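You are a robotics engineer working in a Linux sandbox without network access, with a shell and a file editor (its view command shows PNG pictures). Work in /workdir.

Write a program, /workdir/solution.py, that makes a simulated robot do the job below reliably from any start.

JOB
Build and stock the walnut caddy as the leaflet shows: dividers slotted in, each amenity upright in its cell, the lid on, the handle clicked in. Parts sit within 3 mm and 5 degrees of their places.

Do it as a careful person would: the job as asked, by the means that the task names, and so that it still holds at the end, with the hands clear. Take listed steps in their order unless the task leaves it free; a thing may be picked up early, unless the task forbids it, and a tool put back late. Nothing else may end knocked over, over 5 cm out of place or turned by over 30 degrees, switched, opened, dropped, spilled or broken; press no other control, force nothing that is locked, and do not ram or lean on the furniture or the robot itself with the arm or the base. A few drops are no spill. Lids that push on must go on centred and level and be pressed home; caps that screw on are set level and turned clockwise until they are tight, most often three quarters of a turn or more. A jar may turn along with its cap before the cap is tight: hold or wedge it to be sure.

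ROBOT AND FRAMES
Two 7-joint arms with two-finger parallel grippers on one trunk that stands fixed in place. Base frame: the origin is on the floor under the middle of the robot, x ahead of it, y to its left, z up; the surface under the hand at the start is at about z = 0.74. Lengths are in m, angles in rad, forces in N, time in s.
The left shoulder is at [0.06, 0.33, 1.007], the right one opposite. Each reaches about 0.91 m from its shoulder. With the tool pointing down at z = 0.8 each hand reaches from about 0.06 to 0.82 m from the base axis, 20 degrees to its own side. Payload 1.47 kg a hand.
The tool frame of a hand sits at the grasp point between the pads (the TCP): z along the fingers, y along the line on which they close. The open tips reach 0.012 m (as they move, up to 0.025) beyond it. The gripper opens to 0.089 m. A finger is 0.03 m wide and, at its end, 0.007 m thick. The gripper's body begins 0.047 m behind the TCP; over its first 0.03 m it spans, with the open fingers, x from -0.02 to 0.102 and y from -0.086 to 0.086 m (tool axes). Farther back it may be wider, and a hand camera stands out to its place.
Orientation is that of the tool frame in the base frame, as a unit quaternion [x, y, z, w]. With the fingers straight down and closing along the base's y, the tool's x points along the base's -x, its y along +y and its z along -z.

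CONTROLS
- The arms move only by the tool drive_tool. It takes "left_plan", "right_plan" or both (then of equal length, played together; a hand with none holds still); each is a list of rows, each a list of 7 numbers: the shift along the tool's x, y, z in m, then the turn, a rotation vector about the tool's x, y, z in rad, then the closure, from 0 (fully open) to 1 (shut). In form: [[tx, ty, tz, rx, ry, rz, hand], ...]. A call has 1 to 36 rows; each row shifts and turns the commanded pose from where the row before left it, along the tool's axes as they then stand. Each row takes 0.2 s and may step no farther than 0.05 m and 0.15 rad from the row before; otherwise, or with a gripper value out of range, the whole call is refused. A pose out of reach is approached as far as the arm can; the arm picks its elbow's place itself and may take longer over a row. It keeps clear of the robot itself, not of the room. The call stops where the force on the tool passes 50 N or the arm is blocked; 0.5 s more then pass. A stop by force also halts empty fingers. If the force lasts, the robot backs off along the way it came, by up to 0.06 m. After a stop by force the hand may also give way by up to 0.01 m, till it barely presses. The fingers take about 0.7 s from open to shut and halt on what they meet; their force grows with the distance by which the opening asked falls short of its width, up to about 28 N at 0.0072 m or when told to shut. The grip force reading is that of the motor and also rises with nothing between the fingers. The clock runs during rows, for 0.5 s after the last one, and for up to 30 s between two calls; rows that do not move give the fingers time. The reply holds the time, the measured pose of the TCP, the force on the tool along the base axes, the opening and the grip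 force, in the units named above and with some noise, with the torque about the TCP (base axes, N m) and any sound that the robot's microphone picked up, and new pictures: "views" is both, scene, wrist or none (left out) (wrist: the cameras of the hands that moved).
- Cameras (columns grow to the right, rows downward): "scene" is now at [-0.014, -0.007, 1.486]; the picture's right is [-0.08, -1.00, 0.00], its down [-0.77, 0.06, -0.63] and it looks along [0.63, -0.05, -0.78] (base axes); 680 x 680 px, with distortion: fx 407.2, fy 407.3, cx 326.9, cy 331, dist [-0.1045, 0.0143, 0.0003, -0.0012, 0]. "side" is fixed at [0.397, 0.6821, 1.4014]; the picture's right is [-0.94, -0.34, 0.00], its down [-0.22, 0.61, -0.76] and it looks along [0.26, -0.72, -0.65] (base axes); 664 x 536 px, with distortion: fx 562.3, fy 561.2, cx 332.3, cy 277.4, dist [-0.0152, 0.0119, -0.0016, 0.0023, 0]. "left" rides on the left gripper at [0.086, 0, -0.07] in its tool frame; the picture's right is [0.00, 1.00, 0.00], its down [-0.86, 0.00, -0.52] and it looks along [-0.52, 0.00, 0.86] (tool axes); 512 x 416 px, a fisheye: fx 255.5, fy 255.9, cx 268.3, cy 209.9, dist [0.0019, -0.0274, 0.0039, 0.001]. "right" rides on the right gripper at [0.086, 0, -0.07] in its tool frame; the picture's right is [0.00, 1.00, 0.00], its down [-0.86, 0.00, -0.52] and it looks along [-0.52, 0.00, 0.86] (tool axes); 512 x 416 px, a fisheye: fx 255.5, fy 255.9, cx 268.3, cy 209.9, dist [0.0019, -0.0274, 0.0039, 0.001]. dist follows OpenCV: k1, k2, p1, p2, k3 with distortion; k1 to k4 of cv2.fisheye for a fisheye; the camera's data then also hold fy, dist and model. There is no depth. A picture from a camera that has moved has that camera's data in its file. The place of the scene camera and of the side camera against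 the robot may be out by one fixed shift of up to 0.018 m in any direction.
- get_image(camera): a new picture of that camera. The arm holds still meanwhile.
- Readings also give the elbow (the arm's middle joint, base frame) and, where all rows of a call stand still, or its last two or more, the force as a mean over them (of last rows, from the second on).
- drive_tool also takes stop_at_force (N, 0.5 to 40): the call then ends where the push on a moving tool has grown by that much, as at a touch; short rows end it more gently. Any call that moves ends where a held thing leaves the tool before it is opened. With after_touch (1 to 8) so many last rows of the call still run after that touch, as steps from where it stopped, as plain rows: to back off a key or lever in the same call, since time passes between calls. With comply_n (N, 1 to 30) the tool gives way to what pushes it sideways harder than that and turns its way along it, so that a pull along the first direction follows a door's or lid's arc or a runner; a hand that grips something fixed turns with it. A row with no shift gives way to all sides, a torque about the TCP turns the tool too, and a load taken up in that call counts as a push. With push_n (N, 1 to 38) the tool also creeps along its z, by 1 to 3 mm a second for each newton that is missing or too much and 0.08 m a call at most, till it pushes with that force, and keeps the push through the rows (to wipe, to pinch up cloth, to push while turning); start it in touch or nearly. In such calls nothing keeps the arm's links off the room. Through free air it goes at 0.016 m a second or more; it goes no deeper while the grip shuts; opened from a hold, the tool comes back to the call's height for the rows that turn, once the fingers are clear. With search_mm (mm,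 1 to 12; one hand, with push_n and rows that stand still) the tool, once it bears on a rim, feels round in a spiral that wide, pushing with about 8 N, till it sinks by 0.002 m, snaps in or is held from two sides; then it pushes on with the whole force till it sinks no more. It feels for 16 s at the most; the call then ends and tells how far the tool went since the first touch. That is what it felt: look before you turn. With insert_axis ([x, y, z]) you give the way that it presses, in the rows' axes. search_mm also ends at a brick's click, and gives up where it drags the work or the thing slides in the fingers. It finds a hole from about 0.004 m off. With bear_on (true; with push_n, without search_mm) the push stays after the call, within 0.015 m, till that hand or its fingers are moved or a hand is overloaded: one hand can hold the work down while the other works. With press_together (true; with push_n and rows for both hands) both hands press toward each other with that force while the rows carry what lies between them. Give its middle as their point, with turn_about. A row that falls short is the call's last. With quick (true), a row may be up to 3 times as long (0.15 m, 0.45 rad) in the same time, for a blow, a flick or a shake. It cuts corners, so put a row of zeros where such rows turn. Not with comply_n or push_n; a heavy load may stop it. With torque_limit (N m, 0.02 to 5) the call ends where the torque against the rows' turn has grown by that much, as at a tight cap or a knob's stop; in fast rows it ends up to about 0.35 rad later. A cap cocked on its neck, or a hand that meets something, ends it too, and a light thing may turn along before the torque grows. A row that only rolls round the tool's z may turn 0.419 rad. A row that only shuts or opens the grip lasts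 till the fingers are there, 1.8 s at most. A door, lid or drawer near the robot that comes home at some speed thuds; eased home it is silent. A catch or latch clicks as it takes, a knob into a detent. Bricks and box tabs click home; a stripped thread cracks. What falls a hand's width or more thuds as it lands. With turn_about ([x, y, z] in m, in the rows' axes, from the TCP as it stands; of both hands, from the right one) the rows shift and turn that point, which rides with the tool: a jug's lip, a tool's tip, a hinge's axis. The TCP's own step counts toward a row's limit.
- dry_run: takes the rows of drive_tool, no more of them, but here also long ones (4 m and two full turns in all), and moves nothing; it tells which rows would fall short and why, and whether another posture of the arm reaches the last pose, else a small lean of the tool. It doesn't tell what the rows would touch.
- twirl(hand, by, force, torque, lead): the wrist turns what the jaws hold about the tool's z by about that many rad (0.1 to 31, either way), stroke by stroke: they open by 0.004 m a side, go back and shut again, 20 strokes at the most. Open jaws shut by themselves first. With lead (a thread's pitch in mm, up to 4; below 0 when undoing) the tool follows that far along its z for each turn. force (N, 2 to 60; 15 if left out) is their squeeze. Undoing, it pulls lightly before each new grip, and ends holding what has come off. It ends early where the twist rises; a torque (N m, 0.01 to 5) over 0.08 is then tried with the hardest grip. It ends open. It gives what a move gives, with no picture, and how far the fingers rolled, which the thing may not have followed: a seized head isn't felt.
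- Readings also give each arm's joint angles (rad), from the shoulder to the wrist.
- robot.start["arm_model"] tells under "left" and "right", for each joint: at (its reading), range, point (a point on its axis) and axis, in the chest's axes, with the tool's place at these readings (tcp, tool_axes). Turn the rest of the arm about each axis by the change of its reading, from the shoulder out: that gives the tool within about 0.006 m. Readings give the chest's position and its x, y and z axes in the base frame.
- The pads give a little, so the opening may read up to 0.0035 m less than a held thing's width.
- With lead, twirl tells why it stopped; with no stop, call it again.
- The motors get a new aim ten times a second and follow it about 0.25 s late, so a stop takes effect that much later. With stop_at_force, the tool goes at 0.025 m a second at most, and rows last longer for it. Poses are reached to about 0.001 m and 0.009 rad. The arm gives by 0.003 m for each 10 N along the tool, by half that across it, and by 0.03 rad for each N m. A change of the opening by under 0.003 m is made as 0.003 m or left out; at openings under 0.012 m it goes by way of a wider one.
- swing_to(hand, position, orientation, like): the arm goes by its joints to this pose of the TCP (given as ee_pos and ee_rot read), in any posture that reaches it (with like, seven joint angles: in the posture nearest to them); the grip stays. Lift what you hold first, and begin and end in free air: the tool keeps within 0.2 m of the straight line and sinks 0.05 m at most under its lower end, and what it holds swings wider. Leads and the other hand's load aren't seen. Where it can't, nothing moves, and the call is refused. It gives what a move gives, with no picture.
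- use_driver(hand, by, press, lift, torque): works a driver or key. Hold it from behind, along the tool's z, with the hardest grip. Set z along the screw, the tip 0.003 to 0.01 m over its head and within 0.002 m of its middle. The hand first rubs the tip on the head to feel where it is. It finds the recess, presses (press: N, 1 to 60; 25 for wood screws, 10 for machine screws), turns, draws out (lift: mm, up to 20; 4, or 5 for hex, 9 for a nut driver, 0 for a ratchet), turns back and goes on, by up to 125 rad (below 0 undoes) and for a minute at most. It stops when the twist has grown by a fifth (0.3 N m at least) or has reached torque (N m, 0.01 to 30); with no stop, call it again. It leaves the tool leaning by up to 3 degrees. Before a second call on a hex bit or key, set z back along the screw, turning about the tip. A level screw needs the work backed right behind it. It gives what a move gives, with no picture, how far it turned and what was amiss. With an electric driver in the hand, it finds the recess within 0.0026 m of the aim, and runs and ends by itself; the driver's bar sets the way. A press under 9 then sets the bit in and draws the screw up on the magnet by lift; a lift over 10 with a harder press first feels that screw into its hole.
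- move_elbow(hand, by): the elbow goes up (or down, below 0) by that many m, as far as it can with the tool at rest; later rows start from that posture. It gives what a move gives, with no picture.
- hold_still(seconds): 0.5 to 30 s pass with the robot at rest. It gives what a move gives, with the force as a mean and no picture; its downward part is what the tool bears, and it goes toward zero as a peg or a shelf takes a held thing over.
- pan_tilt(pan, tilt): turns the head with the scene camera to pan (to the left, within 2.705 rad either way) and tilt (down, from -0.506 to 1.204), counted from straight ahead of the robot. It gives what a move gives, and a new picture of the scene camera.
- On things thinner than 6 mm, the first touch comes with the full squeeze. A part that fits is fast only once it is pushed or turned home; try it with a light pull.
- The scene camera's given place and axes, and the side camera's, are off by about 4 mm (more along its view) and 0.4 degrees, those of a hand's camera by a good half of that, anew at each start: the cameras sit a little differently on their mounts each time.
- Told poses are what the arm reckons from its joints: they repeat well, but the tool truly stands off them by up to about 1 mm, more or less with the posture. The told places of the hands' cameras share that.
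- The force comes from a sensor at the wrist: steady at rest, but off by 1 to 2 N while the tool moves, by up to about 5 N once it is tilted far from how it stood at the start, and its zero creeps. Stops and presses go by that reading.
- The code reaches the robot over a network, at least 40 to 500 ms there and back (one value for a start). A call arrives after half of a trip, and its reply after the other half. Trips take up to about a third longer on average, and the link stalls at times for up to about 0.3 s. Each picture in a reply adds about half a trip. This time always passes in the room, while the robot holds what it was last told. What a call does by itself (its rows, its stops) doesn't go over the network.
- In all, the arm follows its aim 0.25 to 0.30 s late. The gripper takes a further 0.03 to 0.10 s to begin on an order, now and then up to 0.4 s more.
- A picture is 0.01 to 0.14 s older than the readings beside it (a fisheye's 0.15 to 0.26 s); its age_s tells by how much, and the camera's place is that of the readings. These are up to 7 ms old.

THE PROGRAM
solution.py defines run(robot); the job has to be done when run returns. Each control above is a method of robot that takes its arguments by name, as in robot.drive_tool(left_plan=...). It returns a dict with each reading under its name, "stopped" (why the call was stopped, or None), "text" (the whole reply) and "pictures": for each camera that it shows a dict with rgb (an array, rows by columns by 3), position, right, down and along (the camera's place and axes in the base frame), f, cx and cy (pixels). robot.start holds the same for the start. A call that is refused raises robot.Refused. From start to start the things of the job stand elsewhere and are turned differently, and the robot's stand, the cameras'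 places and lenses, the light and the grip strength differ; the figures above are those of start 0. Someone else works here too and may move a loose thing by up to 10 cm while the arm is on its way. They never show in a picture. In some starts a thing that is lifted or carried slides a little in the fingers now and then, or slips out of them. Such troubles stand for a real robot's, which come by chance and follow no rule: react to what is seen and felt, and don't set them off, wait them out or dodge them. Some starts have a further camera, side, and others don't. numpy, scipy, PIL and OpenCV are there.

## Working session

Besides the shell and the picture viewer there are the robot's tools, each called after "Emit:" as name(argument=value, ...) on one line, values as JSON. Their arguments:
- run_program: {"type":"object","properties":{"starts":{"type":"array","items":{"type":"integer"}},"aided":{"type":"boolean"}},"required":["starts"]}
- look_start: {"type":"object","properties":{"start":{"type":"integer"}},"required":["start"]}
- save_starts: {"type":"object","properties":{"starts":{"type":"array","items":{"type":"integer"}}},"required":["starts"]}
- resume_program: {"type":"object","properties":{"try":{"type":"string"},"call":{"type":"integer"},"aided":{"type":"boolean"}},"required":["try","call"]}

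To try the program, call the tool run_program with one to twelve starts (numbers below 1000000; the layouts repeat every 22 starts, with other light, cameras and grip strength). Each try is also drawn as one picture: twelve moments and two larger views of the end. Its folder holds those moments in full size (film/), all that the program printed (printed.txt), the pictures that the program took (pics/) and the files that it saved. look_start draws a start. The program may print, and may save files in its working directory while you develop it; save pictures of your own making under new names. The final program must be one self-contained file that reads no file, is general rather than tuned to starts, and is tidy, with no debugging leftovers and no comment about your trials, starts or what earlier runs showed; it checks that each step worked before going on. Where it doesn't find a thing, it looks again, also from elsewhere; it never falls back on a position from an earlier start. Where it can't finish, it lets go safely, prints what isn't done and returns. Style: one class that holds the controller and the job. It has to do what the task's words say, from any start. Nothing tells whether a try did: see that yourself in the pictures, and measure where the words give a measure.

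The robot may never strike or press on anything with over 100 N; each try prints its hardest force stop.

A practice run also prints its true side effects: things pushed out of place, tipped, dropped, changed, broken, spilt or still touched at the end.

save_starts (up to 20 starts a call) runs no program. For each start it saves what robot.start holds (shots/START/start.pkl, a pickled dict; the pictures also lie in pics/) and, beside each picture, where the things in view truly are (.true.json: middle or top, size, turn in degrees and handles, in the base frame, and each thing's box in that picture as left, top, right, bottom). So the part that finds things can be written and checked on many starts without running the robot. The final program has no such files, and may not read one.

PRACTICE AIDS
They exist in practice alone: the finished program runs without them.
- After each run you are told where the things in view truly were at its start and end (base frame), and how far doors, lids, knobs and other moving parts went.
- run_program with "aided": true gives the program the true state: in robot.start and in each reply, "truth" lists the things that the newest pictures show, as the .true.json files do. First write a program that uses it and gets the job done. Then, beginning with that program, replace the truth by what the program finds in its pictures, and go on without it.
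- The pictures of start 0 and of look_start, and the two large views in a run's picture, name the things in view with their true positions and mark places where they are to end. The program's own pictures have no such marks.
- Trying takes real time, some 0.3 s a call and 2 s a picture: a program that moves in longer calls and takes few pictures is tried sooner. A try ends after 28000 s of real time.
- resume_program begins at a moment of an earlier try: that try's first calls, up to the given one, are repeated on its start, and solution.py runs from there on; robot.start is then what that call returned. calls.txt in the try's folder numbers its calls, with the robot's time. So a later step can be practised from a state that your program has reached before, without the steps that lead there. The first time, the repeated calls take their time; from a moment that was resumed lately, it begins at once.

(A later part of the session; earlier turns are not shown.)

```bash
cd /workdir; cat src/50_class.py src/60_plan.py src/70_job.py
```

```text
def other_hand(hand):
    return HANDS[hand == "left"]


class CaddyBuilder:
    """The controller of both arms and the job."""

    def __init__(self, robot):
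        self.robot = robot
        self.reading = dict(robot.start)
        axes = Rotation.from_matrix(np.array(robot.start["chest axes"]).T).as_matrix()
        chest = pose(robot.start["chest position"], axes)
        self.arms = {hand: make_arm(robot.start["arm_model"][hand], chest) for hand in HANDS}
        self.aim = {hand: self.tool_pose(hand) for hand in HANDS}
        self.asked_gap = dict.fromkeys(HANDS, OPEN)
        self.mount = {hand: np.zeros(6) for hand in HANDS}
        self.table_colour = {}
        self.parked = set()
        self.snaps = 0
        self.station = None
        self.tops = [box((570, 0, TABLE_HEIGHT / MM - 50), (400, 900, 50))]
        self.fixtures = []

        self.tray = self.make_thing("tray", tray_shape())
        long, short = divider_shape(209, (-52, 0, 52), 24), divider_shape(157, (-26, 26), 6)
        self.dividers = [self.make_thing("long divider", long, (x * PITCH, 0, FLOOR), 90) for x in (-0.5, 0.5)]
        self.dividers += [self.make_thing("short divider", short, (0, y * PITCH, FLOOR)) for y in (-1, 0, 1)]
        shapes = [bottle_shape] * 4 + [carton_shape] * 4 + [pot_shape] * 3 + [jar_shape]
        self.amenities = []
        for (row, column), shape in zip(product(range(3), range(4)), shapes):
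            name, colour = ROWS[row][column]
            cell = ((1 - row) * PITCH, (1.5 - column) * PITCH, FLOOR)
            self.amenities.append(self.make_thing(name, shape(colour), cell))
        self.jar = self.amenities[-1]
        self.lid = self.make_thing("lid", lid_shape(), self.jar.place[:3, 3] + Z * LID_SEAT)
        self.handle = self.make_thing("handle", handle_shape(), (0, 0, HANDLE_SEAT), 90)
        self.leaflet = self.make_thing("leaflet", leaflet_shape())
        self.steps = [*self.dividers, *self.amenities[:8], self.jar, *self.amenities[8:11], self.lid, self.handle]
        self.things = [self.tray, self.leaflet, *self.steps]

    @staticmethod
    def make_thing(name, shape, position=(0, 0, 0), yaw=0):
        """place: where it belongs on the tray; pose: where it was last; sure: that it is still there."""
        return Record(name=name, shape=shape, place=pose(position, turn(Z * yaw * DEG)), pose=None, sure=False,
                      hand=None, grip=None, width=None, done=False, tries=0)

    def lose(self, thing):
        """Gives up a thing's pose. It stays an obstacle, set down where it was, until it is found."""
        if thing.hand:
            thing.pose = at_height(thing.pose, min(thing.pose[2, 3], self.station[2, 3] + RIM))
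        thing.sure, thing.hand, thing.done = False, None, False

    def solids(self, hand, without=None, doubtful=True):
        """Everything known that is in this hand's way, but for one thing and what it holds."""
        other = other_hand(hand)
        found = self.tops + self.fixtures
        for thing in self.things:
            if thing is not without and thing.pose is not None and thing.hand != hand and (thing.sure or doubtful):
                found += placed(thing.shape.solids, thing.pose)
        if self.load(other):
            links = forward(self.arms[other], self.joints(other))[1][0] / MM
            found += placed(gripper(round(self.gap(other) / MM)).solids, self.tool_pose(other))
            found += [rod(links[3], links[5], 90), rod(links[5], links[6], 90)]
        return found

    # ------------------------------------------------------------ moving

    def tool_pose(self, hand):
        rotation = Rotation.from_quat(self.reading[hand + "_ee_rot"]).as_matrix()
        return pose(self.reading[hand + "_ee_pos"], rotation)

    def joints(self, hand):
        return np.array([self.reading[hand + "_joint angles"]])

    def gap(self, hand):
        return self.reading[hand + "_finger_gap"]

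    def force(self, hand):
        return np.array(self.reading[hand + "_ft_force"])

    def torque(self, hand):
        return np.array(self.reading[hand + "_ft_torque"])

    def load(self, hand):
        return next((thing for thing in self.things if thing.hand == hand), None)

    def holds(self, hand):
        return self.gap(hand) > self.asked_gap[hand] + 1.5 * MM

    def play(self, hand, rows, **options):
        """Runs rows of a shift and a turn each. Tells whether they ran to their end."""
        closure = float(np.clip(1 - self.asked_gap[hand] / OPEN, 0, 1))
        rows = [[*map(float, row), closure] for row in rows]
        self.parked.discard(hand)
        load = self.load(hand)
        for first in range(0, len(rows), 36):
            reply = self.robot.drive_tool(**{hand + "_plan": rows[first:first + 36]}, **options)
            self.reading.update(reply)
            self.snaps += "snap" in reply["text"]
            if load:
                load.pose = self.tool_pose(hand) @ load.grip
                if "left the tool" in (reply["stopped"] or "") or not self.holds(hand):
                    self.lose(load)
            if reply["stopped"] or "out of reach" in reply["text"] or (load and not load.hand):
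                self.aim[hand] = self.tool_pose(hand)
                return False
        return True

    def drive(self, hand, path, step=0.04, angle=0.13, **options):
        """Takes the tool along straight ways through these poses and lets it come to rest."""
        poses = [self.aim[hand], *along([self.aim[hand], *path], step, angle)]
        moves = [invert(a) @ b for a, b in zip(poses, poses[1:])]
        rows = [[*move[:3, 3], *Rotation.from_matrix(move[:3, :3]).as_rotvec()] for move in moves]
        self.aim[hand] = path[-1]
        return self.play(hand, rows + [[0] * 6] * 2, **options)

    def feel_to(self, hand, goal, force, step=5 * MM):
        """Moves straight to a pose, ending at a touch. Tells whether it met nothing."""
        return self.drive(hand, [goal], step=step, angle=0.03, stop_at_force=force)

    def set_gap(self, hand, gap):
        if abs(gap - self.asked_gap[hand]) > 0.5 * MM:
            self.asked_gap[hand] = gap
            self.play(hand, [[0] * 6] * 3)

    def swing(self, hand, goal, posture):
        try:
            self.reading.update(self.robot.swing_to(
                hand=hand, position=goal[:3, 3].tolist(), like=posture.tolist(),
                orientation=Rotation.from_matrix(goal[:3, :3]).as_quat().tolist()))
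        except self.robot.Refused:
            return False
        self.parked.discard(hand)
        arrived = not self.reading["stopped"] and np.linalg.norm((self.tool_pose(hand) - goal)[:3, 3]) < 3 * MM
        self.aim[hand] = goal if arrived else self.tool_pose(hand)
        return arrived

    # ------------------------------------------------------------ planning ways

    @staticmethod
    def room(poses, gap, solids, load=None):
        """Least clearance of the gripper, and of points that ride with it, over some poses."""
        parts = gripper(round(gap / MM))
        cloud, room = parts.cloud, parts.room
        if load is not None:
            cloud, room = np.vstack([cloud, load]), np.concatenate([room, np.zeros(len(load))])
        return clearance(np.vstack([apply(p, cloud) for p in poses]), solids, np.tile(room, len(poses)))

    def route(self, start, goal, gap, solids, load=None):
        """The lowest way from one tool pose to another that passes clear of everything."""
        for height in np.arange(min(start[2, 3], goal[2, 3]), PERCH_HEIGHT + 0.05, 0.012):
            ends = [at_height(end, max(height, end[2, 3])) for end in (start, goal)]
            if all(self.room([end], gap, solids, load) > 0.012 for end in ends) and \
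                    self.room(along(ends, 0.02, 0.15), gap, solids, load) > 0.012:
                return [start, *ends, goal]
        return None

    def entry(self, hand, path, gap):
        """A way from a perch to the start of a path, and postures there that can follow both."""
        arm = self.arms[hand]
        if max(overreach(arm, p) for p in path) > 0:
            return None
        top = perch(arm, path[0])
        joints = postures(arm, top)
        if not len(joints) or ease(arm, joints, [top, *path]).max() < 0 \
                or self.room([top], OPEN, self.solids(hand)) < 0.027:
            return None
        way = self.route(top, path[0], gap, self.solids(hand))
        if way is None:
            return None
        spare = ease(arm, joints, way + path[1:])
        order = np.argsort(0.04 * np.abs(joints - self.joints(hand)).sum(1) - spare)
        return Record(way=way, postures=joints[order[spare[order] > 0]]) if spare.max() > 0 else None

    def rise(self, hand):
        """Takes the hand up to a perch."""
        for _ in range(3):
            here = self.aim[hand]
            top = perch(self.arms[hand], here)
            if here[2, 3] > PERCH_HEIGHT - 0.035 and here[0, 3] < 0.63:
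                return
            way = self.route(here, top, self.gap(hand), self.solids(hand)) or [at_height(here, PERCH_HEIGHT), top]
            self.drive(hand, way)

    def swing_is_clear(self, hand, posture):
        arm, joints = self.arms[hand], np.linspace(self.joints(hand)[0], posture, 25)
        links = link_room(arm, joints)
        return (links.min() >= min(0, links[0] - 0.05)
                and self.room(forward(arm, joints)[0], self.gap(hand), self.solids(hand)) > 0.025)

    def enter(self, hand, path, gap):
        """Brings the empty hand to the start of a path, in a posture that can follow all of it."""
        arm = self.arms[hand]
        if not self.load(other_hand(hand)):
            self.park(other_hand(hand))
        way = self.route(self.aim[hand], path[0], max(gap, self.gap(hand)), self.solids(hand))
        if way is None or ease(arm, self.joints(hand), way + path[1:])[0] < 0.15:
            entry = self.entry(hand, path, gap)
            if entry is None:
                return False
            self.rise(hand)
            way = entry.way
            if not any(self.swing_is_clear(hand, p) and self.swing(hand, way[0], p) for p in entry.postures):
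                return False
        self.asked_gap[hand] = gap
        return self.drive(hand, way[1:])

    def park(self, hand):
        if hand not in self.parked:
            arm = self.arms[hand]
            goal = overhead(arm, 0.40, 0.42 * side_of(arm))
            self.rise(hand)
            joints = postures(arm, goal)
            merit = ease(arm, joints, [goal, goal]) - 0.04 * np.abs(joints - self.joints(hand)).sum(1)
            for posture in joints[np.argsort(-merit)]:
                if self.swing_is_clear(hand, posture) and self.swing(hand, goal, posture):
                    break
            self.parked.add(hand)

    # ------------------------------------------------------------ planning transfers

    def options(self, thing, hands, holds, sources, targets):
        """Every hand, hold and pair of poses by which a thing might go, each with a first cost."""
        found = []
        for hand, hold in product(hands, holds):
            starts = [make_end(self.arms[hand], thing.shape, hold, *pair) for pair in sources]
            ends = [make_end(self.arms[hand], thing.shape, hold, *pair) for pair in targets if any(starts)]
            for source, target in product(filter(None, starts), filter(None, ends)):
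                cost = hold.cost + source.cost + target.cost + 0.15 * abs(source.winding - target.winding)
                if abs(source.winding - target.winding) < 2.9:
                    found.append(Record(thing=thing, hand=hand, hold=hold, source=source, target=target, cost=cost))
        return found

    def plan(self, thing, goals, purpose, holds=None, hands=HANDS):
        """The easiest transfer of a thing to one of these poses, or None.

        Its purpose is "home", "aside" or "relay", the last to hand the thing to the other hand.
        """
        shape, present = thing.shape, self.solids(hands[0], without=thing)
        later = self.solids(thing.hand or hands[0], without=thing)
        margin = np.interp(thing.tries, [3, 7], [0, -1.5]) * MM
        sources = [(frame, 0.0) for frame in alike(shape, thing.pose)]
        if shape.kind == "divider" and not holds:
            sources += [(frame @ pose(rotation=turn(X * a * DEG)), 1.0) for frame, _ in sources for a in (-4, 4)]
        targets = [(frame, 0.0) for goal in goals for frame in alike(shape, goal)]
        options = self.options(thing, hands, holds or shape.holds, sources, targets)
        queue = [(option.cost, k, False, option) for k, option in enumerate(options)]
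        heapq.heapify(queue)
        tries = 0
        while queue and tries < 25:
            cost, k, measured, option = heapq.heappop(queue)
            ends = ((option.source, present), (option.target, later))
            if measured:
                tries += 1
                if self.complete(option, present, later):
                    option.purpose = purpose
                    return option
            elif all(self.room_at(end, option.hold.width + SNUG, solids) > margin for end, solids in ends):
                cost += sum(2 * np.exp(-end.room / (2.5 * MM)) for end, _ in ends)
                heapq.heappush(queue, (cost, k, True, option))
        return None

    def room_at(self, end, gap, solids):
        """Clearance of the gripper on its way down to a hold."""
        if end.room is None:
            end.room = self.room([backed(end.tool, h) for h in (0, 0.02, 0.045)], gap, solids)
        return end.room

    def complete(self, option, present, later):
        """Adds the whole path and the opening to an option. Tells whether the arm can follow it."""
        arm, width = self.arms[option.hand], option.hold.width
        start, end = option.source.tool, option.target.tool
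        way = self.route(start, end, width, later, apply(invert(option.hold.tool), option.thing.shape.cloud))
        if way is None:
            return False
        descent = [backed(start, h) for h in (0, 0.02, 0.045)]
        option.gap = next((width + extra for extra in (0.022, 0.014)
                           if self.room(descent, width + extra, present) > min(5 * MM, option.source.room)),
                          width + SNUG)
        option.path = [hover(arm, start), *way, hover(arm, end)]
        return self.entry(option.hand, option.path, option.gap) is not None

    def free_poses(self, thing, tilt):
        """Poses at this tilt at clear places beside the mat, those that suit both arms first."""
        shape, solids = thing.shape, self.solids("left", without=thing)[1:]
        yaws = (90,) if is_long(shape) else range(90, 271, 30) if tilt % 180 else (0, 30, 60)[:12 // shape.symmetry]
        frames = [resting(shape, tilt * DEG, yaw * DEG) for yaw in yaws or (0,)]
        spots = lattice(np.arange(0.32, 0.6, 0.03), spread(0.45, 0.05), [self.station[2, 3] - MAT])
        rooms = np.array([clearance(apply(frames[0], shape.cloud[::5]) + spot, solids, enough=0.08) for spot in spots])
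        order = np.argsort(np.abs(spots[:, 1]) + np.abs(spots[:, 0] - 0.38) - 6 * rooms)
        return [shifted(frame, spots[k]) for k in order[rooms[order] > 0.03][:3] for frame in frames]

    def plan_detour(self, thing):
        """A transfer to a clear place from where the thing is easier to take: as nearly upright as can be."""
        tilts, holds = thing.shape.tilts, None
        if thing.shape.kind == "divider":
            tilts = [np.clip(tilt_of(thing.pose) / DEG, 0, 155)]
            holds = squeeze_holds(thing.shape, thing.pose)
        return next(filter(None, (self.plan(thing, self.free_poses(thing, tilt), "aside", holds) for tilt in tilts)),
                    None)

    def plan_relay(self, thing):
        """A transfer of a long thing that lies flat to where the other hand can take it by its top."""
        for hand in sorted(HANDS, key=lambda h: np.linalg.norm(thing.pose[:3, 3] - shoulder(self.arms[h]))):
            side = side_of(self.arms[hand])
            meeting = pose((0.45, 0, 0.96), turn(X * side * 45 * DEG)) @ pose(-thing.shape.core)
            plan = self.plan(thing, [meeting], "relay", thing.shape.relays, [hand])
            if plan:
                return plan
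        return None

    # ------------------------------------------------------------ the job

    def goal(self, thing):
        return self.tray.pose @ thing.place

    def is_home(self, thing):
        """Whether a thing is at its place. Heights are felt, so the pictures' count for little."""
        goal = self.goal(thing)
        frame = shifted(thing.pose, Z * 0.6 * (goal - thing.pose)[2, 3]) if tilt_of(thing.pose) < 1 else thing.pose
        offset, angle = misfit(thing.shape, frame, goal)
        log("   misfit", thing.name, round(offset / MM, 1), round(angle / DEG, 1))
        return thing.sure and offset < np.interp(thing.tries, [2, 6], [2, 2.7]) * MM and angle < 3.5 * DEG

    def lid_is_on(self):
        return self.lid.pose is not None and \
            misfit(self.lid.shape, self.lid.pose, self.jar.pose @ pose(Z * LID_SEAT))[0] < 0.015

    def in_the_way(self, thing, reach):
        """Loose things this near to where a thing is or belongs, the nearest first."""
        clouds = apply(thing.pose, thing.shape.cloud), apply(self.goal(thing), thing.shape.cloud)
        gaps = [(min(clearance(cloud, placed(other.shape.solids, other.pose), enough=reach) for cloud in clouds), k)
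                for k, other in enumerate(self.steps) if other is not thing and other.sure and not other.done]
        return [self.steps[k] for gap, k in sorted(gaps) if gap < reach]

    def next_transfer(self, thing):
        """A transfer that brings a thing to its place, or nearer to that; None if there is none."""
        if thing is self.jar and self.lid_is_on():
            self.lid.done = False
            return self.plan_detour(self.lid)
        goal = self.jar.pose @ pose(Z * LID_SEAT) if thing is self.lid else self.goal(thing)
        blocking = [other for other in self.in_the_way(thing, 2 * MM)
                    if clearance(apply(goal, thing.shape.cloud), placed(other.shape.solids, other.pose)) < 2 * MM]
        plan = None if blocking else self.plan(thing, [goal], "home")
        if not plan and not blocking and thing.shape.relays:
            plan = self.plan_relay(thing)
        movable = blocking or [thing] + self.in_the_way(thing, 0.06)
        return plan or next(filter(None, map(self.plan_detour, movable)), None)

    def inspect(self):
        """Looks over the stocked tray from all round and notes what is off its place."""
        centre, views = self.tray.pose[:3, 3] + Z * 0.05, []
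        for hand in HANDS:
            side = side_of(self.arms[hand])
            for yaws in ([0, 15, -15], [80, 65, 95]):
                views += self.look_at(hand, centre, side * np.array(yaws) * DEG, lean=0.3)
        if not any([self.follow_tray(view) for view in views]):
            return
        self.aligned(views)
        for thing in self.amenities + [self.lid]:
            if thing.done and not (thing is self.jar and self.lid.done):
                thing.done = self.track(thing, views) and self.is_home(thing)

    def complete_steps(self, things):
        """Brings these things to their places in their order, from wherever they are or get to."""
        while todo := [thing for thing in things if not thing.done]:
            thing = todo[0]
            if thing.tries >= TRIES:
                raise RuntimeError(f"the {thing.name} won't go to its place")
            if not self.tray.sure:
                self.locate_tray()
            for other in self.steps:
                if not other.sure and (other is thing or other.tries < 2):
                    self.locate(other)
            if not thing.sure:
                raise RuntimeError(f"the {thing.name} is not to be found")
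            thing.done = self.is_home(thing)
            if thing.done:
                if thing is self.lid:
                    self.jar.pose = thing.pose @ pose(-Z * LID_SEAT)
                self.mark(thing.name)
                continue
            thing.tries += 1
            plan = self.next_transfer(thing)
            if plan:
                self.transfer(plan)
            else:
                log(" NO PLAN", thing.name)
                self.lose(thing)

    def build(self):
        """Stocks the tray, lids the jar and clicks the handle in, with an inspection after each."""
        for things in (self.steps[:-2], self.steps[:-1], self.steps):
            while not all(thing.done for thing in things):
                self.complete_steps(things)
                self.inspect()
```

```bash
cd /workdir; cat src/55_look.py
```

```text
    # ------------------------------------------------------------ looking

    def look(self, hand):
        reply = self.robot.get_image(camera=hand)
        self.reading.update(reply)
        view = make_view(hand, reply["pictures"][hand], self.tool_pose(hand), self.gap(hand))
        view.frame = view.told @ pose(self.mount[hand][:3], turn(self.mount[hand][3:]))
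        if hand in self.table_colour:
            classify(view, self.table_colour[hand])
        return view

    def look_from(self, hand, poses, enough=99):
        """Pictures from those of the poses that the hand can get to."""
        views = []
        for goal in poses:
            if len(views) < enough and overreach(self.arms[hand], goal) < -0.015 \
                    and self.room([goal], OPEN, self.solids(hand)) > 0.025 and self.enter(hand, [goal], OPEN):
                views.append(self.look(hand))
        return views

    def look_at(self, hand, point, yaws, lean=0.25):
        """One picture of a point, taken along the first of these bearings that the hand can."""
        poses = [aimed(point, yaw, lean + extra, distance) for distance in (0.2, 0.26, 0.33)
                 for extra in (0, 0.3) for yaw in yaws]
        return self.look_from(hand, poses, 1)

    def survey(self, hand):
        """Pictures of this hand's half of the table from high up."""
        arm = self.arms[hand]
        spots = ((0.40, 0.42), (0.66, 0.36), (0.62, 0.12), (0.38, 0.08))
        views = self.look_from(hand, [overhead(arm, x, y * side_of(arm)) for x, y in spots])
        if hand not in self.table_colour:
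            self.table_colour[hand] = table_tone(views, TABLE_HEIGHT)
            for view in views:
                classify(view, self.table_colour[hand])
        return views

    def screen_for(self, thing, views):
        for view in views:
            screen(view, self.solids(view.hand, thing, False)[len(self.tops):])

    def find_tray(self, views):
        self.screen_for(self.tray, views)
        for x, y, yaw in likely_spots(views, self.tray, self.tray.shape.half[:2], [0.58, 0, TABLE_HEIGHT + 0.035])[:2]:
            frame = pose((x, y, TABLE_HEIGHT + MAT), turn(Z * yaw))
            frame, score = climb(views, self.tray, frame, 4 * MM, 2 * DEG)
            if score > 0.3:
                self.tray.pose, self.tray.sure = frame, True
                return
        raise RuntimeError("the tray is not to be seen")

    def calibrate(self, hand, views):
        """Looks at the tray from all round to learn how the camera sits on this hand."""
        arm, centre = self.arms[hand], self.tray.pose[:3, 3]
        side, poses = side_of(arm), []
        outward = azimuth(arm, centre)
        for yaw, lean, height in ((0.5, 0.45, 0.18), (0.5, 0, 0.17), (1.6, 0, 0.14), (2.2, -0.3, 0.19),
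                                  (3.0, 0, 0.17), (3.7, 0, 0.14), (4.7, 0, 0.17)):
            goal = tool(centre + Z * height, outward + side * yaw, lean)
            goal = shifted(goal, -goal[:3, 2] * [0.1, 0.1, 0] - goal[:3, 0] * [0.02, 0.02, 0])
            while overreach(arm, goal) > -0.025:
                goal = shifted(goal, turn(Z * outward) @ X * -0.01)
            poses.append(goal)
        views = views + self.look_from(hand, poses)
        self.screen_for(self.tray, views)
        slack = [0.01, 0.01, 2 * MM, 1e-5, 1e-5, 0.05]
        frame, support, self.mount[hand] = fit_edges(
            views, self.tray.shape, self.tray.pose, slack, reaches=(9, 7, 6, 5, 4, 3, 2, 1.5, 1.5),
            mount=self.mount[hand])
        if support < 0.6:
            raise RuntimeError(f"the {hand} camera does not agree with the tray's outline")
        self.tray.pose = frame
        return views

    def furnish(self):
        self.station = self.tray.pose
        self.tops, self.fixtures = (placed(solids, self.station) for solids in workbench())
        self.leaflet.pose, self.leaflet.sure = self.station @ pose((0.24, -0.005, -MAT)), True

    def fit_leaflet(self, views):
        """Fits the leaflet to the edges of its tint, in which its printed lines hardly show."""
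        self.screen_for(self.leaflet, views)
        frame, _ = climb(views, self.leaflet, self.leaflet.pose, 5 * MM, DEG)
        tints = [Record(**{**vars(view), "image": tones(view.image) * np.float32([200, 200, 0])}) for view in views]
        slack = [0.01, 0.01, 1e-5, 1e-5, 1e-5, 0.03]
        frame, support, _ = fit_edges(tints, self.leaflet.shape, frame, slack, reaches=(9, 7, 5, 4, 3, 2))
        log("leaflet", apply(invert(self.station), frame[:3, 3]), desc(frame), support)
        if support > 0.3:
            self.leaflet.pose = frame

    def get_bearings(self):
        self.park("left")
        views = {hand: self.survey(hand) for hand in ("right", "left")}
        self.find_tray(views["left"] + views["right"])
        self.furnish()
        for hand in HANDS:
            views[hand] = self.calibrate(hand, views[hand])
        self.furnish()
        self.fit_leaflet(views["left"] + views["right"])
        return views["left"] + views["right"]

    # ------------------------------------------------------------ finding things

    def levels(self, thing, x, y, floor):
        """Heights near this floor of what a loose thing may rest on near here."""
        mat = self.tops[1]
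        beyond = (np.abs(apply(invert(mat.frame), [x, y, 0])) - mat.half)[:2].max()
        found = [self.station[2, 3]] * bool(beyond < 0.03) + [self.station[2, 3] - MAT] * bool(beyond > -0.03)
        for solid in self.solids("left", thing, False)[len(self.tops):]:
            top = solid.frame[2, 3] + np.abs(solid.frame[2, :3]) @ solid.half
            if distance(np.array([[x, y, top]]), solid)[0] < thing.shape.half.max() \
                    and all(abs(top - level) > 6 * MM for level in found):
                found.append(top)
        return [level for level in found if abs(level - self.station[2, 3] - floor) < 0.022]

    def trials(self, thing, views, floors, tilts):
        """Rough poses of a thing at these tilts and near these floors, the likeliest first."""
        shape, found = thing.shape, []
        reach = 0.012 if is_long(shape) else 0.02
        for floor, group in product(floors, [[tilt] for tilt in tilts] if is_long(shape) else [tilts]):
            height, half = section(shape, group[0])
            centre = self.station[:3, 3] + [0.03, 0, floor + height]
            for x, y, yaw in likely_spots(views, thing, half, centre):
                near = best_views(views, np.array([x, y, centre[2]]))
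                offsets = lattice(x + spread(reach, reach / 3), y + spread(reach, reach / 3),
                                  self.levels(thing, x, y, floor))
                for frame in [f for tilt in group for f in resting_poses(shape, tilt, yaw) if len(offsets)]:
                    scores = agreement(near, thing, shifted(frame, offsets.mean(0)), offsets - offsets.mean(0), 60)
                    found.append((scores.max(), shifted(frame, offsets[scores.argmax()])))
        found.sort(key=lambda trial: -trial[0])
        return [frame for score, frame in found[:5] if score > 0.7 * found[0][0] > 0]

    def is_possible(self, thing, frame):
        """Whether a thing could be here, given the other things."""
        shape, others = thing.shape, self.solids("left", thing, False)
        return misfit(shape, frame, self.goal(thing))[0] < 0.012 or (
            clearance(apply(frame, shape.cloud), others) > -4.5 * MM
            and clearance(apply(frame, [shape.core]), others) > MM)

    def find(self, thing, views, guess=None):
        """Searches for a thing, first as it mostly rests. Gives its likeliest pose and that pose's merit."""
        self.screen_for(thing, views)
        shape, best = thing.shape, (guess, 0)
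        usual = shape.tilts[:1 if is_long(shape) else 2]
        for floors, tilts in (((0,), usual), ((0, 0.03, 0.065), shape.tilts)):
            trials = self.trials(thing, views, floors, tilts) + ([] if guess is None else [guess])
            trials = [(best_views(views, apply(frame, shape.core)), thing, frame) for frame in trials]
            fits = [refine(*trial) for trial in trials]
            if max([score for _, score in fits], default=0) < 1.15:
                fits += [refine_freely(*trial) for trial in trials[:2 * len(floors)]]
            best = max([best] + [fit for fit in fits if self.is_possible(thing, fit[0])], key=lambda fit: fit[1])
            log("   find", thing.name, len(views), desc(best[0]), round(best[1], 2))
            if best[1] > 1.05:
                break
        return best

    def close_views(self, thing, frame):
        """Pictures of a pose from three sides, other ones at each try."""
        point = at_height(frame @ pose(thing.shape.core), TABLE_HEIGHT + 0.035)[:3, 3]
        hand = HANDS[bool(point[1] < 0)]
        outward, side = azimuth(self.arms[hand], point), side_of(self.arms[hand])
        return [view for yaws in ([0.4, 0.7], [1.3, 1.1, 0.9], [2.4, 2.1, 1.8, 5.3, 5.6])
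                for view in self.look_at(hand, point, outward + side * (np.array(yaws) + thing.tries % 3 * 0.2))]

    def orient(self, thing, views):
        """Tells a thing's top from its bottom by its marks, with a look at each side that these views lack."""
        shape = thing.shape
        if not shape.marks or (is_long(shape) and not thing.tries and tilt_of(thing.pose) < 5 * DEG):
            return
        for frame, hand in product((thing.pose, upended(shape, thing.pose)), HANDS):
            normal = frame[:3, :3] @ shape.marks.normals[0]
            if normal[2] > -0.5 and contrast(views, shape, frame) is None:
                point = apply(frame, shape.middle) + normal * (0 if is_long(shape) else shape.half[2])
                lean = np.clip(np.arccos(min(1.0, normal[2])), 0.2, 0.95) - 0.4
                bearing = heading(-normal) if normal[2] < 0.9 else azimuth(self.arms[hand], point)
                views = views + self.look_at(hand, point, bearing + np.array([0, 0.4, -0.4]), lean)
                self.screen_for(thing, views)
        frame = right_way_up(views, shape, thing.pose)
        if frame is not None:
            thing.pose = frame

    def locate(self, thing):
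        """Looks for a thing from near where it may be, and over the whole table in between."""
        guess = thing.pose
        for enough in (FOUND, FOUND, LIKELY):
            views = [] if guess is None else self.close_views(thing, guess)
            if views:
                frame, score = self.find(thing, views, guess)
                if score > (CONFIRMED if misfit(thing.shape, frame, self.goal(thing))[0] < 6 * MM else enough):
                    sunk = min(0.0, clearance(apply(frame, thing.shape.cloud), self.tops))
                    thing.pose, thing.sure = shifted(frame, -Z * sunk), True
                    self.orient(thing, views)
                    for view in views:
                        self.review(view)
                    return
            guess, _ = self.find(thing, views + self.survey("left") + self.survey("right"), guess)
        thing.tries += 1

    def take_stock(self, views):
        """Finds every loose thing, the strongly coloured ones first."""
        for thing in sorted(self.steps, key=lambda t: (t.shape.solids[0].colour in PALE, not is_long(t.shape))):
            thing.pose, score = self.find(thing, views)
            thing.sure = score > FOUND
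            if thing.sure and is_long(thing.shape):
                self.fixtures += placed(holder(thing.shape), thing.pose)
        for thing in self.steps:
            if thing.sure and thing.shape.marks and tilt_of(thing.pose) > 20 * DEG:
                self.lose(thing)
        for group in (self.dividers[:2], self.dividers[2:]):
            found = [thing for thing in group if thing.sure]
            poses = sorted((thing.pose for thing in found), key=lambda f: np.linalg.norm((f - self.station)[:3, 3]))
            for thing, frame in zip(found, poses):
                thing.pose = frame

    def track(self, thing, views):
        """Corrects a thing's pose by these views. Tells whether it is about where it was."""
        self.screen_for(thing, views)
        near, far = settle(views, thing, thing.pose), refine(views, thing, thing.pose)
        frame, score = far if far[1] > near[1] + 0.05 else near
        log("   track", thing.name, desc(frame), round(score, 2), "moved", ((frame - thing.pose)[:3, 3] / MM).round(1))
        if score < CONFIRMED:
            self.lose(thing)
            return False
        marked = thing.shape.marks and not is_long(thing.shape)
        seen = right_way_up(views, thing.shape, frame) if marked else None
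        thing.pose = frame if seen is None else seen
        return True

    def review(self, view):
        """Gives up the loose things that this picture should show and doesn't. Tells whether all are there."""
        missing = False
        for thing in self.steps:
            if thing.sure and not thing.done and not thing.hand and not is_long(thing.shape) \
                    and np.linalg.norm((thing.pose - view.frame)[:3, 3]) < 0.35:
                self.screen_for(thing, [view])
                points = silhouette(thing.shape, thing.pose, view.frame[:3, 3], 120)[0][0]
                offsets = lattice(*[spread(4 * MM, 4 * MM)] * 2, [0])
                if unblocked(view, points, project(view, points)).mean() > 0.7 \
                        and agreement([view], thing, thing.pose, offsets).max() < 0.1:
                    log("   missing", thing.name, agreement([view], thing, thing.pose, offsets).max())
                    self.lose(thing)
                    missing = True
        return not missing

    def sight_tray(self, view):
        """The tray's pose as one picture shows it, or None."""
        self.screen_for(self.tray, [view])
        slack = [3 * MM, 3 * MM, 0.5 * MM, 1e-5, 1e-5, 0.02]
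        frame, support, _ = fit_edges([view], self.tray.shape, self.tray.pose, slack)
        log("   tray", view.hand, desc(frame), round(support, 2))
        return frame if support > 0.5 else None

    def aligned(self, views):
        """Shifts each view's camera so that the tray is seen where it is taken to be."""
        for view in views:
            seen = self.sight_tray(view)
            if seen is not None:
                view.frame = self.tray.pose @ invert(seen) @ view.frame
        return views

    def move_tray(self, frame):
        change = frame @ invert(self.tray.pose)
        for thing in self.things:
            if thing.done and not thing.hand:
                thing.pose = change @ thing.pose
        self.tray.pose = frame

    def follow_tray(self, view):
        """Takes the tray, with all that is in it, to be where this picture shows it."""
        frame = self.sight_tray(view)
        self.tray.sure = frame is not None
        if self.tray.sure:
            self.move_tray(frame)
        return self.tray.sure

    def locate_tray(self):
        """Searches round about for a tray that isn't where it was."""
        views = self.survey("left") + self.survey("right")
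        for view in views:
            screen(view, [])
        start = at_height(self.tray.pose, self.station[2, 3])
        offsets = lattice(*[spread(0.105, 0.007)] * 2, [0])
        trials = [turned(start, Z * a * DEG, start[:3, 3]) for a in spread(30, 6)]
        scores = np.array([agreement(views, self.tray, trial, offsets) for trial in trials])
        trial, offset = np.unravel_index(scores.argmax(), scores.shape)
        self.move_tray(climb(views, self.tray, shifted(trials[trial], offsets[offset]), 3 * MM, 2 * DEG)[0])
        self.screen_for(self.tray, views)
        slack = [0.01, 0.01, MM, 1e-5, 1e-5, 0.05]
        frame, support, _ = fit_edges(views, self.tray.shape, self.tray.pose, slack, reaches=(7, 5, 4, 3, 2, 1.5))
        log("   locate tray", desc(frame), support)
        if support < 0.4:
            raise RuntimeError("the tray is not to be seen")
        self.move_tray(frame)
        self.tray.sure = True
```

```bash
cd /workdir; cat src/65_carry.py; cat ev.sh dev.py fin.py
```

```text
    # ------------------------------------------------------------ picking and putting down

    def grasp(self, plan, goal):
        """Takes the open fingers to a hold and shuts them. Tells whether they have the thing."""
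        thing, hand, hold = plan.thing, plan.hand, plan.hold
        if self.feel_to(hand, backed(goal, 0.03), 6):
            self.feel_to(hand, backed(goal, -4 * MM * hold.rough), 3 if hold.rough else 6, (3 if hold.rough else 5) * MM)
        if np.linalg.norm((self.tool_pose(hand) - goal)[:3, 3]) < 6 * MM:
            self.set_gap(hand, hold.width - CARTON_SQUEEZE if thing.shape.kind == "carton" else 0)
            log("   grip", self.gap(hand), self.reading[hand + "_finger_force"], self.force(hand), (self.tool_pose(hand) - goal)[:3, 3] / MM)
            squeezed = hold.rough and plan.purpose == "aside"
            if self.holds(hand) and (squeezed or abs(self.gap(hand) - hold.width) < 5 * MM):
                miss = (invert(self.tool_pose(hand)) @ goal)[:3, 3]
                thing.hand, thing.width = hand, max(hold.width, self.gap(hand))
                thing.grip = shifted(invert(hold.tool), miss * [1, 0, 1])
                return True
            self.set_gap(hand, plan.gap)
        self.drive(hand, [plan.path[0]], step=0.015)
        return False

    def pick(self, plan):
        """Takes hold of a thing after a last look at it. Tells whether the hand has it."""
        thing, before = plan.thing, plan.thing.pose
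        if not self.enter(plan.hand, plan.path, plan.gap):
            return False
        view = self.look(plan.hand)
        if not self.track(thing, [view]) or not self.review(view):
            return False
        goal = thing.pose @ invert(before) @ plan.source.tool
        if np.linalg.norm((goal - plan.source.tool)[:3, 3]) > 5 * MM:
            return False
        if not self.grasp(plan, goal):
            self.lose(thing)
        return thing.sure

    def hand_over(self, relay):
        """Holds a thing up for the other hand to take. Gives that hand's plan, or None if it hasn't got it."""
        thing, giver, before = relay.thing, relay.hand, relay.target.frame
        plan = self.carry(thing, before) and self.plan(thing, [self.goal(thing)], "home", hands=[other_hand(giver)])
        if not plan or not self.enter(plan.hand, plan.path, plan.gap):
            return None
        log(" relay", pd(plan))
        before, thing.grip = thing.pose, self.sight_load(thing, [self.look(plan.hand)])
        thing.pose = self.tool_pose(giver) @ thing.grip
        if not self.grasp(plan, thing.pose @ invert(before) @ plan.source.tool):
            return None
        self.set_gap(giver, relay.gap)
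        self.drive(giver, [backed(self.aim[giver], 0.08)], step=0.015)
        self.park(giver)
        return plan

    def carry(self, thing, goal):
        """Takes a held thing up and over to just above a pose."""
        hand, end = thing.hand, goal @ invert(thing.grip)
        way = self.route(self.aim[hand], end, self.gap(hand), self.solids(hand), apply(thing.grip, thing.shape.cloud))
        return (way is not None and self.drive(hand, way[1:2], step=0.012)
                and self.drive(hand, way[2:3], step=0.025, angle=0.1))

    def sight_load(self, thing, views):
        """How a held thing sits between the pads in these views, where it may have slid or turned."""
        self.screen_for(thing, views)
        here = self.tool_pose(thing.hand)
        axes, start = here[:3, :3], here @ thing.grip
        slack = [3 * MM, 0.8 * MM * len(views), 3 * MM, 0.01, 0.05, 0.01]
        if thing is self.handle:
            slack = [3 * MM] * 3 + [0.04, 0.02, 0.01]
        slid = climb(views, thing, start, 3 * MM, 4 * DEG, axes.T[::2], axes.T[1:2])[0]
        fits = [fit_edges(views, thing.shape, frame, slack, axes)[:2] for frame in (start, slid)]
        scores = [merit(views, thing, *fit) for fit in fits]
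        frame = fits[int(scores[1] > scores[0] + 0.08)][0]
        change = invert(here) @ frame @ invert(thing.grip)
        log("   load", views[0].hand, len(views), "shift", ((apply(invert(here) @ frame, thing.shape.middle) - apply(thing.grip, thing.shape.middle)) / MM).round(1),
            "turn", (turn_between(np.eye(4), change) / DEG).round(1), np.round(scores, 2))
        return invert(here) @ frame

    def side_views(self, thing):
        """Pictures of a held thing from two sides, taken by the other hand."""
        hand = other_hand(thing.hand)
        point, side = apply(thing.pose, [0, 0, 0.01]), side_of(self.arms[hand])
        views = [view for yaws in ([20, 30, 10, 45], [65, 55, 75, 85])
                 for view in self.look_at(hand, point, -side * np.array(yaws) * DEG, lean=0.4)]
        self.park(hand)
        return views

    def check_grip(self, thing, view, closely):
        """Corrects how a thing sits in the hand, where that has changed or has to be known exactly."""
        if not closely:
            offset, angle = misfit(thing.shape, self.sight_load(thing, [view]), thing.grip)
            closely = offset > 3 * MM or angle > 4 * DEG
        views = self.aligned(self.side_views(thing)) if closely else []
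        if views:
            thing.grip = self.sight_load(thing, views)

    def height_over(self, thing, target):
        return (apply(thing.pose, thing.shape.middle) - apply(target, thing.shape.middle))[2]

    def tool_for(self, thing, target, height):
        return shifted(target, Z * height) @ invert(thing.grip)

    def feel_in(self, thing, target, depth, spacing=0.0):
        """Lowers a held thing into an opening this deep; where it meets the rim, it tries round about."""
        hand = thing.hand
        around = [turn(Z * a * DEG) @ X * spacing for a in (0, 180, 60, 240, 120, 300)] if spacing else []
        for offset in [0 * X, *around]:
            trial = shifted(target, offset)
            if self.drive(hand, [self.tool_for(thing, trial, depth + 5 * MM)], step=0.012):
                lag = (self.aim[hand] - self.tool_pose(hand))[:3, 3] * [0.7, 0.7, 0]
                self.feel_to(hand, shifted(self.tool_for(thing, trial, -3 * MM), lag), 4, (2 if spacing else 3) * MM)
            if not thing.hand:
                return False
            log("   in", (offset / MM).round(1), ((thing.pose - target)[:3, 3] / MM).round(1))
            if self.height_over(thing, target) < 0.4 * depth:
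                return True
        return False

    def press(self, hand, forces):
        """Pushes straight down ever harder, yielding sideways, until something snaps. Then it relaxes."""
        snaps, rest, axes = self.snaps, self.force(hand), self.aim[hand][:3, :3]
        for force in forces:
            aside = (self.force(hand) - rest) * [1, 1, 0] * 0.15 * MM
            rows = [[*(aside @ axes), 0, 0, 0]] + [[0] * 6] * 8
            if not self.play(hand, rows, push_n=force, insert_axis=(-axes[2]).tolist()) or self.snaps > snaps:
                break
        self.feel_to(hand, shifted(self.aim[hand], Z * 0.012), 2, MM)

    def centre(self, thing):
        """Slides a held thing that has come to rest to the middle of its cell. Tells whether it is still held."""
        offset = (self.goal(thing) - thing.pose)[:3, 3] * [1, 1, 0]
        if np.linalg.norm(offset) > 0.8 * MM:
            self.feel_to(thing.hand, shifted(self.tool_pose(thing.hand), offset), 5, MM)
        return bool(thing.hand)

    def press_lid(self, target):
        """Presses the lid down until it is home."""
        hand = self.lid.hand
        for force in (5, 12, 22, 35):
            self.feel_to(hand, shifted(self.aim[hand], -Z * 0.012), force, MM)
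            if not self.lid.hand or self.height_over(self.lid, target) < 1.5 * MM:
                break
        return bool(self.lid.hand) and self.height_over(self.lid, target) < 2.5 * MM

    def click_handle(self, target, snaps):
        """Pushes the handle down its sockets. Tells whether it is home and stands a light pull."""
        hand = self.handle.hand
        if self.snaps == snaps:
            self.press(hand, (10, 18, 26, 32, 38, 38))
        fast = not self.feel_to(hand, shifted(self.aim[hand], Z * 5 * MM), 3, MM) and self.handle.hand
        log("   click", self.snaps - snaps, fast, self.height_over(self.handle, target))
        return bool(fast) and (self.snaps > snaps or self.height_over(self.handle, target) < 2 * MM)

    def slot_in(self, thing, target):
        """Dips one end of a divider into its groove, then the other, and pushes it down."""
        hand, half = thing.hand, thing.shape.half[0]
        slope = 4.5 * MM / half
        for across, way in ((0, 1), (0, -1), (1, 1), (-1, -1), (1, -1), (-1, 1)):
            trial = target @ pose((-1.3 * MM * way, across * MM, 0), turn(Y * slope * way))
            clear = self.drive(hand, [self.tool_for(thing, trial, 0.039)], step=0.01, angle=0.03)
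            rest = self.torque(hand)
            if clear and self.feel_to(hand, self.tool_for(thing, trial, 0.030), 3, MM):
                self.feel_to(hand, shifted(self.aim[hand], target[:3, 0] * way * 2.6 * MM), 2, 0.5 * MM)
                corner = apply(self.aim[hand] @ thing.grip, X * half * way)
                level = shifted(turned(self.aim[hand], -target[:3, 1] * slope * way, corner), -Z * MM)
                for aside in (0, 1, 2, -1, -2):
                    swung = turned(level, Z * aside * 0.6 * MM / half, corner)
                    if not thing.hand or not self.feel_to(hand, swung, 5, MM if aside == 0 else 0.25 * MM):
                        break
                    tipping = way * (self.torque(hand) - rest) @ target[:3, 1]
                    log("   tipping", aside, round(tipping, 2))
                    if tipping < 0.12:
                        self.feel_to(hand, shifted(swung, -Z * 0.028), 12, 2 * MM)
                        break
            if not thing.hand:
                return False
            log("   slot", across, way, ((thing.pose - target)[:3, 3] / MM).round(1))
            if self.height_over(thing, target) < 0.02:
                return self.height_over(thing, target) < 2.5 * MM
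        return False

    def seat(self, thing, target):
        """Brings a held thing down to its place in the way that its kind needs. Tells whether it got there."""
        if thing.shape.kind == "divider":
            return self.slot_in(thing, target)
        if thing is self.handle:
            snaps = self.snaps
            return self.feel_in(thing, target, RIM - HANDLE_SEAT, 1.8 * MM) and self.click_handle(target, snaps)
        if thing is self.lid:
            return self.feel_in(thing, target, 7 * MM, 1.3 * MM) and self.press_lid(target) and self.centre(thing)
        return self.feel_in(thing, target, RIM - FLOOR) and self.centre(thing)

    def deliver(self, plan):
        """Takes a held thing to the plan's end. Tells whether it rests there."""
        thing, target = plan.thing, plan.target.frame
        for attempt in range(3):
            if not thing.hand or not self.carry(thing, target):
                return False
            if plan.hold.rough:
                return self.feel_in(thing, target, 0.03)
            view, tray = self.look(plan.hand), self.tray.pose
            if plan.purpose == "home" and not self.follow_tray(view):
                return False
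            target = self.tray.pose @ invert(tray) @ target
            self.check_grip(thing, view, attempt > 0 or is_long(thing.shape))
            if self.seat(thing, target) if plan.purpose == "home" else self.feel_in(thing, target, 0.02):
                return True
        return False

    def set_down(self, thing, frame):
        """Takes a held thing back to where it came from, or else lowers it until it rests."""
        if self.carry(thing, frame) and self.feel_in(thing, frame, 0.012, MM):
            return
        if thing.hand:
            self.feel_to(thing.hand, shifted(self.aim[thing.hand], -Z * 0.25), 4, 4 * MM)

    def let_go(self, hand):
        """Opens the fingers a little and draws them up clear of what they held."""
        thing = self.load(hand)
        if thing:
            if self.tool_pose(hand)[2, 3] > self.aim[hand][2, 3] + MM:
                self.drive(hand, [at_height(self.aim[hand], self.tool_pose(hand)[2, 3])])
            thing.hand = None
            self.set_gap(hand, max(thing.width + SNUG - 2 * MM, 0.014))
        self.drive(hand, [hover(self.arms[hand], self.aim[hand])], step=0.015)

    def transfer(self, plan):
        """Carries out a plan and looks where the thing then stands."""
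        thing = plan.thing
        log(" plan", thing.name, plan.purpose, pd(plan))
        if not self.pick(plan):
            return
        refuge = self.tool_pose(plan.hand) @ thing.grip
        if plan.purpose == "relay" and (onward := self.hand_over(plan)):
            plan, refuge = onward, next(iter(self.free_poses(thing, 0)), refuge)
        delivered = plan.purpose != "relay" and self.deliver(plan)
        if not delivered and thing.hand:
            self.set_down(thing, refuge)
        self.let_go(plan.hand)
        if not delivered or not thing.sure or plan.hold.rough:
            self.lose(thing)
            return
        thing.pose = shifted(thing.pose, -Z * self.height_over(thing, plan.target.frame))
        if plan.purpose == "home" and thing is self.handle:
            thing.pose = self.goal(thing)
            return
        view = self.look(plan.hand)
        if plan.purpose == "home":
            self.follow_tray(view)
        if self.track(thing, [view]) and plan.purpose == "aside" and tilt_of(thing.pose) < 20 * DEG:
            self.orient(thing, [view])
#!/bin/sh
# events of the steps that were not plain
for r in "$@"; do echo == $r; sed -n '/mark stock/,$p' runs/$r/log.txt | grep -E '^ plan|^ relay|DROP|NO PLAN|missing|REFUSED|out of reach|left the tool|passed|   find|blocked|^== mark [^d]|^== end|GAVE|marks.* [0-9.]+ [0-9.]+$' | sed -E 's/ az -?[0-9]+//; s/e\[[^]]*\]//; s/F \[.*gap/gap/; s/ \(sl.*//; s/long divider/LD/; s/short divider/SD/; s/0\.([0-9]{3})[0-9]/.\1/g; s/(marks [0-9.]{4})[0-9]* ([0-9.]{4})[0-9]*/\1 \2/; s/^ +//' | awk '/^== (mark [^d]|end)/{if(n>1)print b; b="";n=0;next}{b=b substr($0,1,100) "; "; n++}'; done
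import glob,json,pickle,os,sys,time
for _f in sorted(glob.glob('/workdir/src/[0-4]*.py')): exec(compile(open(_f).read(),_f,'exec'))
np.set_printoptions(precision=4,suppress=True,linewidth=200)
MOUNT=pose([0.086,0,-0.07],Rotation.from_matrix(np.array([[0,1,0],[-0.8556,0,-0.5176],[-0.5176,0,0.8556]]).T).as_matrix())
def loadview(f,gap=0.0888,err=None):
    d=json.load(open(f+'.json')); d['rgb']=cv2.imread(f+'.png')[...,::-1].copy()
    v=make_view(f.split('_')[-1],d,None,gap); v.tool=v.told@invert(MOUNT); v.name=f; v.rgb=d['rgb']
    if err is not None: v.frame=v.told@pose(err[:3],turn(err[3:]))
    return v
def canvas(v,scale=2,gamma=0.7):
    im=255*(np.clip(v.image,0,255)/255.)**gamma
    return cv2.resize(im.astype(np.uint8),None,fx=scale,fy=scale,interpolation=cv2.INTER_CUBIC)
def dots(im,v,P,scale=2,col=(255,255,0),r=8):
    for u in (project(v,P)+0.5)*scale-0.5:
        cv2.circle(im,(int(round(u[0]*16)),int(round(u[1]*16))),r,col,-1,cv2.LINE_AA,4)
    return im
def show(ims,out='/workdir/v/a.png',cols=2,rot=False):
    ims=[cv2.rotate(i,cv2.ROTATE_180) if rot else i for i in ims]
    while len(ims)%cols: ims.append(ims[0]*0)
    cv2.imwrite(out,np.vstack([np.hstack(ims[i:i+cols]) for i in range(0,len(ims),cols)])[...,::-1])
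def desc(T):
    if T is None: return 'None'
    z=T[:3,2]; return '[%.4f %.4f %.4f] tilt %.1f az %.0f yaw %.1f'%(*T[:3,3],np.degrees(np.arccos(np.clip(z[2],-1,1))),np.degrees(heading(z)),np.degrees(heading(T[:3,0])))
def pd(p):
    if p is None: return 'None'
    f=lambda e:'(sl%.0f w%.1f r%.1f)'%(np.degrees(np.arccos(np.clip(-e.tool[2,2],-1,1))),e.winding,e.room*1000)
    return '%s %s>%s c%.1f g%.0f'%(p.hand[0],f(p.source),f(p.target),p.cost,(p.gap-p.hold.width)*1000)
def true_pose(t,sh):
    R=turn(Z*t['yaw']*DEG)@turn(X*t['tilt']*DEG)
    if sh.kind=='carton' and t['tilt']>45: R=turn(Z*t['yaw']*DEG)@turn(Y*t['tilt']*DEG)
    return pose(np.array(t['centre'])-R@sh.middle,R)
_src=''.join(open(_f).read() for _f in sorted(glob.glob('/workdir/src/[5-8]*.py')))
open('/workdir/v/_cls.py','w').write(_src); exec(compile(_src,'/workdir/v/_cls.py','exec'))
def fresh(i=0): return CaddyBuilder(Record(start=pickle.load(open(f'/workdir/shots/{i}/start.pkl','rb'))))
def adopt(j,st):
    """take a pickled state over into a job made by the present code"""
    for k,v in st.items():
        if k in ('reading','arms','aim','asked_gap','mount','table_colour','parked','station'): setattr(j,k,v)
    j.order=[]; left=list(j.things)
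    for b in st['things']:
        a=left.pop([x.name for x in left].index(b.name)); j.order.append(a)
        for k in vars(a):
            if k not in ('name','shape','place') and hasattr(b,k): setattr(a,k,getattr(b,k))
    if j.station is not None:
        j.tops,j.fixtures=(placed(s,j.station) for s in workbench())
        j.fixtures+=[s for s in st['fixtures'] if s.colour=='wood']
        if j.leaflet.pose is None: j.leaflet.pose,j.leaflet.sure=j.station@pose((0.24,-0.005,-MAT)),True
def loadrun(run,state=None):
    M=pickle.load(open(f'/workdir/runs/{run}/metas.pkl','rb'))
    j=fresh(); adopt(j,M['state'] if state is None else pickle.load(open(f'/workdir/runs/{run}/state_{state:03d}.pkl','rb'))); j.metas=M['metas']; j.run=run
    files={h:[f[:-5] for f in sorted(glob.glob(f'/workdir/runs/{run}/pics/*_{h}.json'),key=lambda f:int(os.path.basename(f).split('_')[0])) if '/000_' not in f] for h in HANDS}
    def view(n):
        m=j.metas[n]; ks=[k for k in j.metas if j.metas[k]['hand']==m['hand']]; fs=files[m['hand']]
        if len(fs)>=len(ks): f=fs[ks.index(n)-len(ks)]
        else:
            d=[np.linalg.norm(np.array(json.load(open(f+'.json'))['position'])-(m['tool']@MOUNT)[:3,3])+1e-6*abs(i-ks.index(n)) for i,f in enumerate(fs)]
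            if min(d)>0.002: return None
            f=fs[int(np.argmin(d))]
        v=loadview(f,m['gap'],j.mount[m['hand']]); v.tool=m['tool']; v.n=n; classify(v,j.table_colour[m['hand']]); return v
    j.view=view
    return j
def overlay(j,v,scale=1,things=None):
    im=canvas(v,scale)
    for t in things or j.things:
        if t.pose is None: continue
        j.screen_for(t,[v]); p,_=outline(t.shape,t.pose,v.frame[:3,3]); dots(im,v,p[unblocked(v,p,project(v,p))][::(2 if scale==1 else 1)],scale,r=6)
    im=cv2.rotate(im,cv2.ROTATE_180); cv2.putText(im,str(v.n),(5,20),0,0.7,(0,255,255),2); return im
def crop(j,v,t,frame=None,r=(40,40),s=5,pal=None,over=True,at=None,gamma=0.7):
    frame=t.pose if frame is None else frame
    u=project(v,apply(frame,t.shape.middle if at is None else at)); j.screen_for(t,[v]); im=canvas(v,s,gamma)
    if pal:
        px=lattice(np.arange(v.image.shape[0]*1.),np.arange(v.image.shape[1]*1.))[:,::-1]
        im=cv2.resize(np.uint8(255*np.dstack([likeness(v,list(COLOURS).index(c),px).reshape(v.image.shape[:2]) for c in pal]).clip(0,1)),None,fx=s,fy=s,interpolation=cv2.INTER_NEAREST)
    if over:
        p,_=outline(t.shape,frame,v.frame[:3,3]); dots(im,v,p[unblocked(v,p,project(v,p))],s,r=14,col=(255,0,255))
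    im=cv2.getRectSubPix(im,(2*r[0]*s,2*r[1]*s),(float(u[0]*s),float(u[1]*s)))
    im=cv2.rotate(im,cv2.ROTATE_180); cv2.putText(im,str(v.n),(5,20),0,0.7,(0,255,255),2); return im
def at_view(j,n):
    """set the job's things as they were believed at picture n"""
    for t,s in zip(j.order,j.metas[n]['things']): t.pose,t.hand,t.grip,t.sure,t.done=s
    return j.view(n)
log=print
"""true end state of aided runs against the plan"""
from dev import *
for run in sys.argv[1:]:
    M=pickle.load(open(f'runs/{run}/metas.pkl','rb')); T={}; D=[]
    for n,m in M['metas'].items():
        for t in m['truth'] or []: T[t['name']]=t
        d=[t['centre'] for t in m['truth'] or [] if 'divider' in t['name']]
        if len(d)==5: D=d
    j=fresh(); c=np.mean(D,0); s=''
    for t in j.amenities[:11]:
        k=next(v for n,v in T.items() if n.startswith(t.name)); e=(np.array(k['centre'])-c-t.place[:3,3])[:2]*1000
        s+=' %s %.1f%s'%(t.name[:4],np.hypot(*e),' TILT %d'%k['tilt'] if k['tilt'] else '')
    print(run,s)
```

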